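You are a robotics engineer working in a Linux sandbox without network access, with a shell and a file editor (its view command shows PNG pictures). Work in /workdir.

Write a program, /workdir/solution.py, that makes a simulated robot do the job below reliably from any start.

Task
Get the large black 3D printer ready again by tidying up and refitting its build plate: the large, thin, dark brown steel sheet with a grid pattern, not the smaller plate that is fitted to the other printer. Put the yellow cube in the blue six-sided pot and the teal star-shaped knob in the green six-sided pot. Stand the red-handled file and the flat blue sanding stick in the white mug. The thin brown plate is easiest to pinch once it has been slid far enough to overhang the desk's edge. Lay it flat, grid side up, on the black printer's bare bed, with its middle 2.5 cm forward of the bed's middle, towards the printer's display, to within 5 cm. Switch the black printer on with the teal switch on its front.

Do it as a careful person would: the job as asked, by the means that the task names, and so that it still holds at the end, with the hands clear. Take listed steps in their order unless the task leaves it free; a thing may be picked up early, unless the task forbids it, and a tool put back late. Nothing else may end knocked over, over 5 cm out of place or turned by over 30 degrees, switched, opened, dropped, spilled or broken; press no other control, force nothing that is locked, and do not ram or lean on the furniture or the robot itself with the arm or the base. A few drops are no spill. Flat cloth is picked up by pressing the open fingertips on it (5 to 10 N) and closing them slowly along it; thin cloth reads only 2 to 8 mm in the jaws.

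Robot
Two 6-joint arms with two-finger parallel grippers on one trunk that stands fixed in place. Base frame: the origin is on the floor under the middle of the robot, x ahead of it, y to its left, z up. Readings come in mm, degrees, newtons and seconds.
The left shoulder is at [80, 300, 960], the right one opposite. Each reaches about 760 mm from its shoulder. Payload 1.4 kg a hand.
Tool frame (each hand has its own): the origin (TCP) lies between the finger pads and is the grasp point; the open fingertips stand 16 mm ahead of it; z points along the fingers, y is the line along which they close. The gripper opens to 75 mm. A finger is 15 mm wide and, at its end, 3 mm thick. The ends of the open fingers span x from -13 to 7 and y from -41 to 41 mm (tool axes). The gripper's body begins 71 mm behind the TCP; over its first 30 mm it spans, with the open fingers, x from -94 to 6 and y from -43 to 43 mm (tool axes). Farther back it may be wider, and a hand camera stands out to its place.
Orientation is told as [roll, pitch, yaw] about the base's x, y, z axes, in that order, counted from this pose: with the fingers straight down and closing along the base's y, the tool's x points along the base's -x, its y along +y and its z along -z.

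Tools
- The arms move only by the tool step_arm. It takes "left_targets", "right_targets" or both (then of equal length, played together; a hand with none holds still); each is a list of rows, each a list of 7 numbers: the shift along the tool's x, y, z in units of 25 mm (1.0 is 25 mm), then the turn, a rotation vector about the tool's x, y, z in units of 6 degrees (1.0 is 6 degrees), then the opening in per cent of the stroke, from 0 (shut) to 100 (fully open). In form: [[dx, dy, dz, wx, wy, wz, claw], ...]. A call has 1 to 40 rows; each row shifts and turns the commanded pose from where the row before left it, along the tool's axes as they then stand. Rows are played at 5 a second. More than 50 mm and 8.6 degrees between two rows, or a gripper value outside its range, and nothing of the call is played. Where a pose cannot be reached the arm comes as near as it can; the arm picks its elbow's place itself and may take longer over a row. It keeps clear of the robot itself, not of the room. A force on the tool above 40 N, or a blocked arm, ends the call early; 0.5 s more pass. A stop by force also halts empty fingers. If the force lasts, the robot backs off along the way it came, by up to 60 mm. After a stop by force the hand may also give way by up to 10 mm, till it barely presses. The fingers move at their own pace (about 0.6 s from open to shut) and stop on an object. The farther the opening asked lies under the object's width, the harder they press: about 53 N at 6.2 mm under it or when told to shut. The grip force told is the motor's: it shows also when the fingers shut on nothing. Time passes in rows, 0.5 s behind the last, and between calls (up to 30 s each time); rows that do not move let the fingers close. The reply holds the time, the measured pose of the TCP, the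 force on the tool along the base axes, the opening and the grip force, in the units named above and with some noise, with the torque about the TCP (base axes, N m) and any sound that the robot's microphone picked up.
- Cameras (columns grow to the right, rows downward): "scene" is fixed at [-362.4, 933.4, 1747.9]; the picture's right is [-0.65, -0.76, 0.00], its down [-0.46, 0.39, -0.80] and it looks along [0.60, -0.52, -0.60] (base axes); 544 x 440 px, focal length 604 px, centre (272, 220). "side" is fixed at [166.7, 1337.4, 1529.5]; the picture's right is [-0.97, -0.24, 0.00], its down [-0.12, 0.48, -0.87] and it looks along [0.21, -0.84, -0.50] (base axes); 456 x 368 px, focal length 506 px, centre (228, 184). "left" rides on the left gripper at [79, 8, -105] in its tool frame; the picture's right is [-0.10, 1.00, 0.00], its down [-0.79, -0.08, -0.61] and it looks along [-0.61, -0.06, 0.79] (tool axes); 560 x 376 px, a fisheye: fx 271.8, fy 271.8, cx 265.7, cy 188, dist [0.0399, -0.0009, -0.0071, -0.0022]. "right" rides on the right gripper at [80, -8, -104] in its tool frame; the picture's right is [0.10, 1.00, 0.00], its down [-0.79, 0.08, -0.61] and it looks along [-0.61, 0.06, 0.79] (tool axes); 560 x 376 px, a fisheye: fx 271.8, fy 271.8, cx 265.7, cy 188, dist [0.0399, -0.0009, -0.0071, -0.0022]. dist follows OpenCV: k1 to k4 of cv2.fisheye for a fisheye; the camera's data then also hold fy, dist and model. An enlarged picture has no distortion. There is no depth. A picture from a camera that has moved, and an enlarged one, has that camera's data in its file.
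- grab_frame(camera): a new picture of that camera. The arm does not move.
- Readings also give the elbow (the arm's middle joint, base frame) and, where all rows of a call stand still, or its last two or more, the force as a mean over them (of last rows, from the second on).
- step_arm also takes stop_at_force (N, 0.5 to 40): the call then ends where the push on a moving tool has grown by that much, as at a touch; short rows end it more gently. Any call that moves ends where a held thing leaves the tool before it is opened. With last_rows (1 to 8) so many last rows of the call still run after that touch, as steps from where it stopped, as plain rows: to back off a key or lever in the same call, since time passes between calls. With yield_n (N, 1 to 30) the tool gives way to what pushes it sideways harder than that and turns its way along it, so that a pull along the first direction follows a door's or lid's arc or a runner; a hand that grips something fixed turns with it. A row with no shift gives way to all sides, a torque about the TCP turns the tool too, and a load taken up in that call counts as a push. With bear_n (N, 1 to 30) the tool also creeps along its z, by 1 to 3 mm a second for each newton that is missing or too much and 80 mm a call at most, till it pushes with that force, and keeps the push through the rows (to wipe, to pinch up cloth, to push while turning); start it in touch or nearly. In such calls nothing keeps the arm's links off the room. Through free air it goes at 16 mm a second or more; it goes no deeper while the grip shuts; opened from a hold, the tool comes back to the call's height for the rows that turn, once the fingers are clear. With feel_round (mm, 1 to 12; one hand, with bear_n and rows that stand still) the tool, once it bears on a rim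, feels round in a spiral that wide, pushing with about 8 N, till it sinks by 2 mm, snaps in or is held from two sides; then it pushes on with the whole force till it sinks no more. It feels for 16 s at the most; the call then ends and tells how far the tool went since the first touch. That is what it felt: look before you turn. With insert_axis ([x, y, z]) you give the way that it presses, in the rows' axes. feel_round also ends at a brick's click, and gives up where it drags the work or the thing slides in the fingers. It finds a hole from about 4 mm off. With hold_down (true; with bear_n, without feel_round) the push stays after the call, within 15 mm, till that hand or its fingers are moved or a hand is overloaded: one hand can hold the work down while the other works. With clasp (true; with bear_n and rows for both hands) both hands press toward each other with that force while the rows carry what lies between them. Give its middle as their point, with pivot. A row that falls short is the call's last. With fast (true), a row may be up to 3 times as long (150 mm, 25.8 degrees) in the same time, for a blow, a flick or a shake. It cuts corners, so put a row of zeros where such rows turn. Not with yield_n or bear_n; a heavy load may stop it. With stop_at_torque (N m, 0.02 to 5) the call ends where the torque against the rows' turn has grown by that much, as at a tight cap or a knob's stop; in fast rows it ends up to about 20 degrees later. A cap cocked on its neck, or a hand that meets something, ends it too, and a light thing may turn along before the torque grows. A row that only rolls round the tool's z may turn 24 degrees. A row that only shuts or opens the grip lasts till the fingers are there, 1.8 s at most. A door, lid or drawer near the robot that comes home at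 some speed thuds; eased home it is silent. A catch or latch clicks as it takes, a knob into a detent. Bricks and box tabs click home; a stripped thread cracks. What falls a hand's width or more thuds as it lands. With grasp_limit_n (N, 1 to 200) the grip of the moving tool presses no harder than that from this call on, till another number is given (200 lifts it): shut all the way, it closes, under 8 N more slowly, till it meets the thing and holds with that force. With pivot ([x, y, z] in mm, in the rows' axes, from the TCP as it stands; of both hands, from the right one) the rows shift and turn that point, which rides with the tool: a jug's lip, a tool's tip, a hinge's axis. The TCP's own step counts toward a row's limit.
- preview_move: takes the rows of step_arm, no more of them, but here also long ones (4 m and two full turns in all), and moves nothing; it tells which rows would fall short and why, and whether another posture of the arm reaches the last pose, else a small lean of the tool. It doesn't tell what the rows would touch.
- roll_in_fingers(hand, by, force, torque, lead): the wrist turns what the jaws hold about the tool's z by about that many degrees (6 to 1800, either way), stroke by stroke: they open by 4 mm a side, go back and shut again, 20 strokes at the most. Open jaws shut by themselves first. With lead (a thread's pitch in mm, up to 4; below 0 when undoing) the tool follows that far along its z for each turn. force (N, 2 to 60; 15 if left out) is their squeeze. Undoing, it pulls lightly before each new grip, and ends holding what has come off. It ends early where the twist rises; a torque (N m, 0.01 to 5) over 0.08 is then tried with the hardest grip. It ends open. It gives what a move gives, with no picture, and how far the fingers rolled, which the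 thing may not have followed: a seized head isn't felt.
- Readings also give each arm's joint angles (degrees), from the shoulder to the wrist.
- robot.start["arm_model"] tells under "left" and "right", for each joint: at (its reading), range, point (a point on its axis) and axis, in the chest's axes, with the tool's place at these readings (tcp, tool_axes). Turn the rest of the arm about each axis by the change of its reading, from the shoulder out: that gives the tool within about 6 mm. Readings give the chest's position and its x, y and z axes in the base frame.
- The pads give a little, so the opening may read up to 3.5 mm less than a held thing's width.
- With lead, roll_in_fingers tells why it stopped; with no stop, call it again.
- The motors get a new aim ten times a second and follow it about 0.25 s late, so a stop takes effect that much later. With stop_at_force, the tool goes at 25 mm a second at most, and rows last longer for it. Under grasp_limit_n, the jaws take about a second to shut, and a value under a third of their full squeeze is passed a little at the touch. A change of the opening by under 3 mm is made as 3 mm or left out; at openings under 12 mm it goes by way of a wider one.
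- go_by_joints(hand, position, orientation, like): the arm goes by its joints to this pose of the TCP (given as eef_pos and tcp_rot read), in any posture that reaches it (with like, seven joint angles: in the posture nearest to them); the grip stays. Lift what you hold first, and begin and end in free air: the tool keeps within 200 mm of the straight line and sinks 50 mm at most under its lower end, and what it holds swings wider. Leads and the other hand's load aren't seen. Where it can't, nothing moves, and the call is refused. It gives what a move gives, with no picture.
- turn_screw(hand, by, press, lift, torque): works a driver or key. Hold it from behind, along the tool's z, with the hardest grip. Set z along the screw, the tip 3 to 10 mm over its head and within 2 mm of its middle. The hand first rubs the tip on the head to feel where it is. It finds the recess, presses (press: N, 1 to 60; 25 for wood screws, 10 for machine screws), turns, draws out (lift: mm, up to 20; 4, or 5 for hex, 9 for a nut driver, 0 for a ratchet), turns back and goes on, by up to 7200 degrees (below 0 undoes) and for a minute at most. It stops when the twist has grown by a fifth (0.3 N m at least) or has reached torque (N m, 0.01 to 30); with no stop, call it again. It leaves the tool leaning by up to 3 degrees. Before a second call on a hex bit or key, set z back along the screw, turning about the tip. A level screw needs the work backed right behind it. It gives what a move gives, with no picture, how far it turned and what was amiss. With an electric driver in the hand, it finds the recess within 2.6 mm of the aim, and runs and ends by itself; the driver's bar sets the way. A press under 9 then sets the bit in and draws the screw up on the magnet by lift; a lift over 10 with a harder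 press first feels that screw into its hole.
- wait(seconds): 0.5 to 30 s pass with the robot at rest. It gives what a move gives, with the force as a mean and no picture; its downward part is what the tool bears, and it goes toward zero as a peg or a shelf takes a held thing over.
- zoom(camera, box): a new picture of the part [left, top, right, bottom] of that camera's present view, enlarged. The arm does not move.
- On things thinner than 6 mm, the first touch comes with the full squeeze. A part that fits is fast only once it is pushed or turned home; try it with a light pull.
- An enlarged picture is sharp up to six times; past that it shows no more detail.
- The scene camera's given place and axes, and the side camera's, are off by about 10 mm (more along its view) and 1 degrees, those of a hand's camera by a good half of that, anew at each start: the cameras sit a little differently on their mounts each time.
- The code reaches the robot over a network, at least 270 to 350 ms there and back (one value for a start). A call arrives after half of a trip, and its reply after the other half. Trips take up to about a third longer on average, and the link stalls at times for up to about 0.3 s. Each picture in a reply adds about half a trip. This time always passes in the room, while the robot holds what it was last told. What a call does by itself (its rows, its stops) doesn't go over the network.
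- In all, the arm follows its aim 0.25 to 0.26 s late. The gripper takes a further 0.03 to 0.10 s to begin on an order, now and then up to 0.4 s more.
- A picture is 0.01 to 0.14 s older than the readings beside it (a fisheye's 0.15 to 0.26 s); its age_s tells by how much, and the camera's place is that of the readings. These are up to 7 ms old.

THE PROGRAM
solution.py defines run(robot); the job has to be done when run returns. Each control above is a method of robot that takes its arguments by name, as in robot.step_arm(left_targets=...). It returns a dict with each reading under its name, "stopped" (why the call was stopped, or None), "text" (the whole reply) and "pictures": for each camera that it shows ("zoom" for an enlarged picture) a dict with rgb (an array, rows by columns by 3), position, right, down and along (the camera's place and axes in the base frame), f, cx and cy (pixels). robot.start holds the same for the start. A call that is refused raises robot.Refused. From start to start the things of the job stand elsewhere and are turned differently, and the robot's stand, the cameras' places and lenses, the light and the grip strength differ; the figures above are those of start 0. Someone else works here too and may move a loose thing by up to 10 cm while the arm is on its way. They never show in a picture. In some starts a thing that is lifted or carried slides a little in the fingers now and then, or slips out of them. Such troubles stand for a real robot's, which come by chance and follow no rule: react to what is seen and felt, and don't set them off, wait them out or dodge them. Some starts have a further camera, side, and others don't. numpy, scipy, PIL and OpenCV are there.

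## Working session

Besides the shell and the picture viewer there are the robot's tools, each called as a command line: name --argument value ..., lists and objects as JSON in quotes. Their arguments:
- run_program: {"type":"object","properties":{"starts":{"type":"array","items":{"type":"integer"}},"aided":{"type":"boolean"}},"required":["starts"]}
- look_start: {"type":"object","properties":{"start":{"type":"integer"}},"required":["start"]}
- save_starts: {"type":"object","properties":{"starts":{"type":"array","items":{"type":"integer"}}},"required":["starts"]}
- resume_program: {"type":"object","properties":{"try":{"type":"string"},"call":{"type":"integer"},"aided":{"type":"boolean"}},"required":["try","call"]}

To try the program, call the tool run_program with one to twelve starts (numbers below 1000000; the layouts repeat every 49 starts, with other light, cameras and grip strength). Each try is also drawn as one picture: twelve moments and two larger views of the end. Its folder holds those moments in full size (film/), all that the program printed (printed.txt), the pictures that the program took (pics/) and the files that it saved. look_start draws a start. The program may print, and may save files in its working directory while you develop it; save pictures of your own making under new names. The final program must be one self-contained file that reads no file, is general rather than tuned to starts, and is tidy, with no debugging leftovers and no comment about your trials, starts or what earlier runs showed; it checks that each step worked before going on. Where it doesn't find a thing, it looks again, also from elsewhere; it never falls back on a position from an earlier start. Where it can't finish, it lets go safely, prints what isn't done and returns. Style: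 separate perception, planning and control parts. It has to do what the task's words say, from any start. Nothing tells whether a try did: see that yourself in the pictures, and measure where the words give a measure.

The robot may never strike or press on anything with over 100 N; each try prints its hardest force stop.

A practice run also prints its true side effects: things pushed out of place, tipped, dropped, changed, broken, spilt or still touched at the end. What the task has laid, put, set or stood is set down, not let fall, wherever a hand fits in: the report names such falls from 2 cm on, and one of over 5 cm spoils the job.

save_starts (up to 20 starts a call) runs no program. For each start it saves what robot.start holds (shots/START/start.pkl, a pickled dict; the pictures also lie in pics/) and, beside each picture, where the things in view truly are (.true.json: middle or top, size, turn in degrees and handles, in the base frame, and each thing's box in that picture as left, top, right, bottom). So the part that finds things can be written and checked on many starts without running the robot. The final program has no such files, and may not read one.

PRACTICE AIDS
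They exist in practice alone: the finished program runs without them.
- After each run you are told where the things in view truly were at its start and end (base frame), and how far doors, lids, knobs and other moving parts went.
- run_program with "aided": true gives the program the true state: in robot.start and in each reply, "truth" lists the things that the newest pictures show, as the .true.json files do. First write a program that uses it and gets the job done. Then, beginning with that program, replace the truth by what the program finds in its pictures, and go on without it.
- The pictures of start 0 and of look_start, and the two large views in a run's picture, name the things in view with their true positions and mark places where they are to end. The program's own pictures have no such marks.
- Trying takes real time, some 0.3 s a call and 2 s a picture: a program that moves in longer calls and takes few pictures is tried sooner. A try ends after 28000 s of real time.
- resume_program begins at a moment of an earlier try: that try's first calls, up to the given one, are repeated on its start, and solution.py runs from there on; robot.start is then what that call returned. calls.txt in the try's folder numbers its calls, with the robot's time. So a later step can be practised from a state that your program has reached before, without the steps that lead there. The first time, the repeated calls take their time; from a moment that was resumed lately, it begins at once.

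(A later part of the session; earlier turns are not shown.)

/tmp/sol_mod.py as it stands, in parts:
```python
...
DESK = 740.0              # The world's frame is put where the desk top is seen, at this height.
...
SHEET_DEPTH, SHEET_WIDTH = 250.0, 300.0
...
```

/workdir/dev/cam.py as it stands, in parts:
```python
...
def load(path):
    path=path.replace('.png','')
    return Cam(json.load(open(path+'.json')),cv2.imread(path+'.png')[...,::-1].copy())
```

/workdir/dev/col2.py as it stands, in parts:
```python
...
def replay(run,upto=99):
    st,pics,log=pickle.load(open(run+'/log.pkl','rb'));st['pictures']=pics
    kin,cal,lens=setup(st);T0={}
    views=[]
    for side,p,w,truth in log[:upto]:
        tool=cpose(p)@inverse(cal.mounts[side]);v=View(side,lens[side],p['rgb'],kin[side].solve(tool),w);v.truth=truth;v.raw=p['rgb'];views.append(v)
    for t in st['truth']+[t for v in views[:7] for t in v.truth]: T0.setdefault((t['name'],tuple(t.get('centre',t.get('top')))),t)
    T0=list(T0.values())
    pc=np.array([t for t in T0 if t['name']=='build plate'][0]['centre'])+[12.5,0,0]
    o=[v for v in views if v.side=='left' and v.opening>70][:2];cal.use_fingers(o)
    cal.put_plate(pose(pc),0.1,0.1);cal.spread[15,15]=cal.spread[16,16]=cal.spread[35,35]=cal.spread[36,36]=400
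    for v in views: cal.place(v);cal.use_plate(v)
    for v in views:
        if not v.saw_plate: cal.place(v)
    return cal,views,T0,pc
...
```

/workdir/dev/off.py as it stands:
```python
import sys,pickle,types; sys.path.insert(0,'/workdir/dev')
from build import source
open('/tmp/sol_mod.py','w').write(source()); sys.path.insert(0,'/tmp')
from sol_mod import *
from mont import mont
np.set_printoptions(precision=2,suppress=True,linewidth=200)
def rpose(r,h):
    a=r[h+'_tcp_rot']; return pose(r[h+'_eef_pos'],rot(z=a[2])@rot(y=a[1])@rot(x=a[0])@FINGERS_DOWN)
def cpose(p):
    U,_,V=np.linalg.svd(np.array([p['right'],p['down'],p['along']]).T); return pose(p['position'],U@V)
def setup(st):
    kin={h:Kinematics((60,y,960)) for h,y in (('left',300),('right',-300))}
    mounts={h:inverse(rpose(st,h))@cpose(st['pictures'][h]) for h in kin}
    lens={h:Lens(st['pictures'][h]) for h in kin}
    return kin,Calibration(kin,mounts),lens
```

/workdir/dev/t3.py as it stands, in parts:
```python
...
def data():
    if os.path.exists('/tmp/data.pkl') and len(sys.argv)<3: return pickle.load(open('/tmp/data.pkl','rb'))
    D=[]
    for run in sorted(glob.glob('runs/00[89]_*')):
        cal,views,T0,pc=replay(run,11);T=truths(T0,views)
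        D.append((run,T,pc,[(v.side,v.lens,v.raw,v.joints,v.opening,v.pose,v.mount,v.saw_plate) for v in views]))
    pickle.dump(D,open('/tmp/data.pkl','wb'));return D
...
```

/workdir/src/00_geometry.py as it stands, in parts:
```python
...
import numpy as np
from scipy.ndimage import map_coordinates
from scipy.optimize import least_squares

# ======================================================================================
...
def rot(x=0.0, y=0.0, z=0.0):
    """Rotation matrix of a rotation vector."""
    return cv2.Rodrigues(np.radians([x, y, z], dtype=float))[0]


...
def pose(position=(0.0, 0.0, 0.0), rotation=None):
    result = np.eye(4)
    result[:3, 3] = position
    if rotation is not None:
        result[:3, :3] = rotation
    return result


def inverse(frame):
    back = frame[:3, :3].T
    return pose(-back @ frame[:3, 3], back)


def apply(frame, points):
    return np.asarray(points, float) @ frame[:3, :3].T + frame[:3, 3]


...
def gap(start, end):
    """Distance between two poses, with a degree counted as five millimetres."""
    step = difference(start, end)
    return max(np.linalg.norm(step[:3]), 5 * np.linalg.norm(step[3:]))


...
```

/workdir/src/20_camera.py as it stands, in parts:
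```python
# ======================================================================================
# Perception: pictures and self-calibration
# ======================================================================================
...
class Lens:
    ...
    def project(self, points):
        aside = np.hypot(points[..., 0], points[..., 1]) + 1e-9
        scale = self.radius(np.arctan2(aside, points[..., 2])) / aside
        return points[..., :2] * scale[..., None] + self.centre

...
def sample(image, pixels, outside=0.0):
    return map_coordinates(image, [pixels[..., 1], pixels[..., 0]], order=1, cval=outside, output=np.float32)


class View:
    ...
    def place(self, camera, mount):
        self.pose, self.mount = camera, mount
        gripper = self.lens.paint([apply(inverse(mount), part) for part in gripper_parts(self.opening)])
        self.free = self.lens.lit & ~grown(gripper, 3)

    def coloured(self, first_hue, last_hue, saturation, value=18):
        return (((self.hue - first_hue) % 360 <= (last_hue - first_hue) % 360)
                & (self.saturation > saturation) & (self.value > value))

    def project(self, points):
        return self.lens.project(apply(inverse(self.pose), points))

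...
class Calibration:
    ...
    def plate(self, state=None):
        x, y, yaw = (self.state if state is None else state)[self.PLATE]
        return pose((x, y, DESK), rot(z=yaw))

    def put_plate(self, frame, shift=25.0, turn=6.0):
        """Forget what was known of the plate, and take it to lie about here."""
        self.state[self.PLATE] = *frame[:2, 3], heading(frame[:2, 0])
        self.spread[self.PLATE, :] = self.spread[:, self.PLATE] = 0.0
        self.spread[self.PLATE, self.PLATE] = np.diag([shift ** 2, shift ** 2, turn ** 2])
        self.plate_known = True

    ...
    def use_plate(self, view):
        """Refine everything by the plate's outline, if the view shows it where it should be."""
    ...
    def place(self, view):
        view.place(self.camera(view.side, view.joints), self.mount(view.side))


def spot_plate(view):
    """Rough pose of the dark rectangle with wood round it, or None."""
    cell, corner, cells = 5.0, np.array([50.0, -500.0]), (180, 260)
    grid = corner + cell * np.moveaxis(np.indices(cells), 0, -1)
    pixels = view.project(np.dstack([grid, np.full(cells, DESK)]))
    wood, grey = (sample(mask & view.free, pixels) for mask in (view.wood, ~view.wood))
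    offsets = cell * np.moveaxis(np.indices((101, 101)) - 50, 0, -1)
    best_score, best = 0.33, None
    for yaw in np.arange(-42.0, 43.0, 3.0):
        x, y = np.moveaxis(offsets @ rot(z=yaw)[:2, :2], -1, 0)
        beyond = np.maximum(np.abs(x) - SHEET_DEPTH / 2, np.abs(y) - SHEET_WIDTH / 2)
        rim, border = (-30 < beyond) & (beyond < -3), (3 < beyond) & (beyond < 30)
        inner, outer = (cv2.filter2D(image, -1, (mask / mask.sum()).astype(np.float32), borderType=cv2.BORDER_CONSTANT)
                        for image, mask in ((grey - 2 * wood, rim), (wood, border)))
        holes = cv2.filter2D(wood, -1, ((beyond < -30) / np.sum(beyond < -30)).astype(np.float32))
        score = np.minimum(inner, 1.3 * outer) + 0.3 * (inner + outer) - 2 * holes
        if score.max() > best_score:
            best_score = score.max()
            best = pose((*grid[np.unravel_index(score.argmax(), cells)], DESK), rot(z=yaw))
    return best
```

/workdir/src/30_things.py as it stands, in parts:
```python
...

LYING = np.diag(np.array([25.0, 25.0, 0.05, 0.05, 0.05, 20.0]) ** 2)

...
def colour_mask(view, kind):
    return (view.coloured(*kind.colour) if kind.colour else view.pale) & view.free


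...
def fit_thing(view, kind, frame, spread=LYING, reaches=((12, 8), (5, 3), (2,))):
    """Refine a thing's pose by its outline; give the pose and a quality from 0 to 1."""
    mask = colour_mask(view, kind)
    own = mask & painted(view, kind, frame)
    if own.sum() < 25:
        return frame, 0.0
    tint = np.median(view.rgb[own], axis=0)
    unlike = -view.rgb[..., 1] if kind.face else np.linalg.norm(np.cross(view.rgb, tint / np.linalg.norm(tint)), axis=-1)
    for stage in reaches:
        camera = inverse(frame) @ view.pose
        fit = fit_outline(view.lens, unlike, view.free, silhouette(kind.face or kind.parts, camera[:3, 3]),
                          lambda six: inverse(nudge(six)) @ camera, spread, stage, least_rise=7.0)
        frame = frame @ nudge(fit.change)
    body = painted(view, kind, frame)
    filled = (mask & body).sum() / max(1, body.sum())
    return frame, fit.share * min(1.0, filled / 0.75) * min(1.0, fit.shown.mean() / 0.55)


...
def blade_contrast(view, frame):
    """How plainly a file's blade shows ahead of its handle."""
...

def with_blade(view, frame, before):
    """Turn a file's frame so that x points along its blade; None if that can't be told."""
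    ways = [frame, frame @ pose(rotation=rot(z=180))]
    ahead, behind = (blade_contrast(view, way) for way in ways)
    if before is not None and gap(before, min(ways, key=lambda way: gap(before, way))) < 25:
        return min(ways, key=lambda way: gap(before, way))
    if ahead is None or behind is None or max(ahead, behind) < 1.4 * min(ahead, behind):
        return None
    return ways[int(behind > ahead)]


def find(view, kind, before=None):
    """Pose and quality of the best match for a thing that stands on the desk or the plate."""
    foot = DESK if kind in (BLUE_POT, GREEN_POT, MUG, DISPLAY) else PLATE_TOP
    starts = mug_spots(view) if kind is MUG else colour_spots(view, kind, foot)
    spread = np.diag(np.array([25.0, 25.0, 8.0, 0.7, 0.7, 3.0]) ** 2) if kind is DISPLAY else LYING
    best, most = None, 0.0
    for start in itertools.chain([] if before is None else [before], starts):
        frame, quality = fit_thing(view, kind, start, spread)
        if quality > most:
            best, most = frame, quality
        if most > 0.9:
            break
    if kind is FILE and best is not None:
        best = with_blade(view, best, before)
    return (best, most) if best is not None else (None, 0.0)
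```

```bash
cd /workdir && python3 - <<'E'
s=open('src/30_things.py').read()
a=s.index("def with_blade"); b=s.index("def find(")
s=s[:a]+'''def with_blade(view, frame, before):
    """Turn a file's frame so that x points along its blade; None if no blade can be there."""
    ways = [frame, frame @ pose(rotation=rot(z=180))]
    if before is not None and min(gap(before, way) for way in ways) < 30:
        return min(ways, key=lambda way: gap(before, way))
    seen = [blade_contrast(view, way) for way in ways]
    scores = [PLAIN_BLADE if contrast is None else contrast for contrast in seen]
    return ways[int(np.argmax(scores))] if max(scores) >= PLAIN_BLADE > 0.7 * min(scores) and any(seen) else None


'''+s[b:]
s=s.replace("LYING = np","PLAIN_BLADE = 100.0\nLYING = np")
s=s.replace('''    return (view.coloured(*kind.colour) if kind.colour else view.pale) & view.free
''','''    return (binary_fill_holes(view.coloured(*kind.colour)) if kind.colour else view.pale) & view.free
''')
s=s.replace("min(1.0, filled / 0.75) *","min(1.0, filled / (0.75 if kind.colour else 0.95)) ** 2 *")
s+='''

def plate_spots(view):
    """Rough poses of dark rectangles of the plate's size that have wood round them, the best first."""
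    cell, cells = 5.0, 260
    depth, width = round(SHEET_DEPTH / cell), round(SHEET_WIDTH / cell)
    offsets = np.dstack([cell * (np.moveaxis(np.indices((cells, cells)), 0, -1) - cells / 2), np.zeros((cells, cells))])
    dark = (view.saturation < 0.4) & (0.24 * view.light < view.value) & ~view.wood
    spots = []
    for yaw in np.arange(-40.0, 41.0, 4.0):
        grid = apply(pose((500.0, 100.0, DESK), rot(z=yaw)), offsets)
        pixels = view.project(grid)
        sheet, wood, free = (sample(mask & view.free, pixels) for mask in (dark, view.wood, view.free))
        sides = []
        for axis, half, size in ((0, depth // 2, (width, 1)), (1, width // 2, (1, depth))):
            for sign in (-1, 1):
                edge = np.roll(sheet, sign * 2, axis) * np.roll(wood, -sign, axis)
                edge = cv2.dilate(edge, np.ones((3, 3), np.uint8))
                sides.append(np.roll(cv2.blur(edge, size), -sign * half, axis))
        score = np.sqrt(sides).mean(axis=0) - 2 * cv2.blur(free - sheet, (width - 6, depth - 6))
        spots.append((score.max(), pose(grid[np.unravel_index(score.argmax(), score.shape)], rot(z=yaw))))
    return [frame for score, frame in sorted(spots, key=lambda spot: -spot[0])[:3] if score > 0.25]
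'''
open('src/30_things.py','w').write(s)
s=open('src/20_camera.py').read()
s=s[:s.index('def spot_plate')]
open('src/20_camera.py','w').write(s)
s=open('src/00_geometry.py').read()
s=s.replace("import map_coordinates","import binary_fill_holes, map_coordinates").replace("from scipy.optimize import least_squares\n","")
open('src/00_geometry.py','w').write(s)
E
python3 dev/t3.py | cut -c1-260; cat > /tmp/p.py <<'E'
import sys; sys.path.insert(0,'/workdir/dev')
from col2 import *
import time
for run in sorted(glob.glob('runs/00[89]_*')):
    st,pics,log=pickle.load(open(run+'/log.pkl','rb'));st['pictures']=pics
    cal,views,T0,pc=replay(run,7);o=run[5:]
    for v in views:
        if v.side!='left': continue
        kin,c,lens=setup(st);c.place(v);t=time.time();S=plate_spots(v);r='-'
        for f in S:
            c.put_plate(f)
            if c.use_plate(v):
                d=inverse(c.plate())@v.pose;cal.place(v);e=inverse(cal.plate())@v.pose
                r='ok%d/%.0f'%(len(S),np.linalg.norm((d-e)[:3,3]));break
        else:
            if S: r='no(%.0f)'%np.linalg.norm(S[0][:2,3]-pc[:2])
        o+=' '+r
    print(o,'%.2f'%(time.time()-t))
E
python3 /tmp/p.py
```

```text
cube vis 61 q pct [0.95 0.97 1.   1.  ] err mean [0.38 0.05 1.   0.3 ] sd [0.26 0.41 0.   0.93] max [1.21 1.25 1.01 4.02] t 0.03
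   missed []
   false []
knob vis 63 q pct [0.55 0.66 0.78 0.84] err mean [0.39 0.01 0.99 0.18] sd [0.29 0.38 0.   1.42] max [1.04 1.4  1.   3.91] t 0.09
   missed []
   false [('009_start19', 1, 0.15, 748)]
stick vis 60 q pct [0.3  0.9  0.94 0.96] err mean [ 0.75  0.    0.99 -0.05] sd [0.27 0.42 0.01 0.14] max [1.38 1.25 1.02 0.65] t 0.03
   missed [('008_start0', 9, 0.3, 439)]
   false [('008_start0', 9, 0.3, 245), ('009_start19', 4, 0.27, 49), ('008_start0', 4, 0.25, 49), ('009_start12', 4, 0.25, 49), ('008_start5', 4, 0.22, 49)]
file vis 49 q pct [0.55 0.58 0.71 0.84] err mean [ 0.24 -0.05  1.   -0.22] sd [0.56 1.5  0.   0.59] max [1.46 6.   1.01 2.11] t 0.03
   missed []
   false [('009_start30', 4, 0.55, 672), ('009_start34', 1, 0.17, 460), ('009_start17', 4, 0.17, 20), ('008_start5', 1, 0.13, 477), ('009_start17', 0, 0.13, 20)]
blue vis 32 q pct [0.6  0.63 0.76 0.82] err mean [ 0.98  0.31 -0.03  0.91] sd [ 0.66  0.54  0.02 27.83] max [ 2.95  2.2   0.07 29.95] t 0.09
   missed []
   false [('009_start17', 0, 0.06, 198), ('009_start17', 6, 0.04, 213), ('009_start19', 6, 0.04, 196), ('008_start0', 7, 0.04, 238), ('009_start10', 6, 0.03, 198)]
green vis 35 q pct [0.55 0.6  0.75 0.9 ] err mean [ 0.85  0.06 -0.03  5.52] sd [ 0.57  0.69  0.01 27.42] max [ 2.59  1.87  0.06 29.97] t 0.04
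   missed []
   false [('008_start3', 1, 0.0, 49)]
mug vis 29 q pct [0.52 0.56 0.68 0.7 ] err mean [ 2.44  1.06 -0.    0.02] sd [1.07 1.24 0.02 0.27] max [4.25 4.67 0.07 0.5 ] t 0.06
   missed [('008_start3', 5, 0.52, 488), ('009_start12', 4, 0.53, 416)]
   false [('009_start10', 2, 0.49, 470), ('009_start30', 5, 0.47, 268), ('009_start10', 5, 0.4, 485), ('008_start44', 3, 0.4, 284), ('008_start3', 6, 0.39, 406)]
lcd vis 31 q pct [0.72 0.74 0.9  0.95] err mean [-2.27  2.34  4.83 -0.01] sd [1.79 5.3  3.88 0.2 ] max [ 5.28 14.3  14.24  0.4 ] t 0.06
   missed []
   false [('009_start44', 5, 0.95, 52), ('008_start44', 5, 0.95, 15), ('008_start44', 0, 0.9, 27), ('008_start0', 0, 0.9, 15), ('009_start10', 0, 0.9, 21)]
008_start0 ok3/0 no(614) ok3/2 ok3/2 ok3/13 ok3/1 ok3/1 0.20
008_start3 ok3/0 no(882) ok3/5 ok3/0 ok3/8 ok3/1 ok3/2 0.21
008_start44 ok3/1 ok3/4 ok3/2 ok3/1 ok3/3 ok3/1 ok3/2 0.21
008_start5 ok3/1 no(41) ok3/2 ok3/2 no(24) ok3/1 ok3/2 0.22
009_start10 ok3/1 ok3/5 ok3/1 ok3/4 no(25) ok3/2 0.21
009_start12 ok3/1 no(768) ok3/3 ok3/1 ok3/2 ok3/1 0.25
009_start17 ok3/1 no(668) ok3/2 no(356) ok3/18 ok3/2 0.21
009_start19 ok3/2 no(738) no(11) ok3/0 no(18) ok3/2 0.20
009_start30 ok3/2 no(38) no(452) ok3/34 ok3/5 ok3/2 0.21
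009_start34 ok3/2 no(777) ok3/10 ok3/1 ok3/9 ok3/3 0.20
009_start44 ok3/1 ok3/5 ok3/2 ok3/1 ok3/4 ok3/3 0.22
009_start48 ok3/1 no(607) no(562) ok3/1 ok3/5 ok3/1 0.24
```

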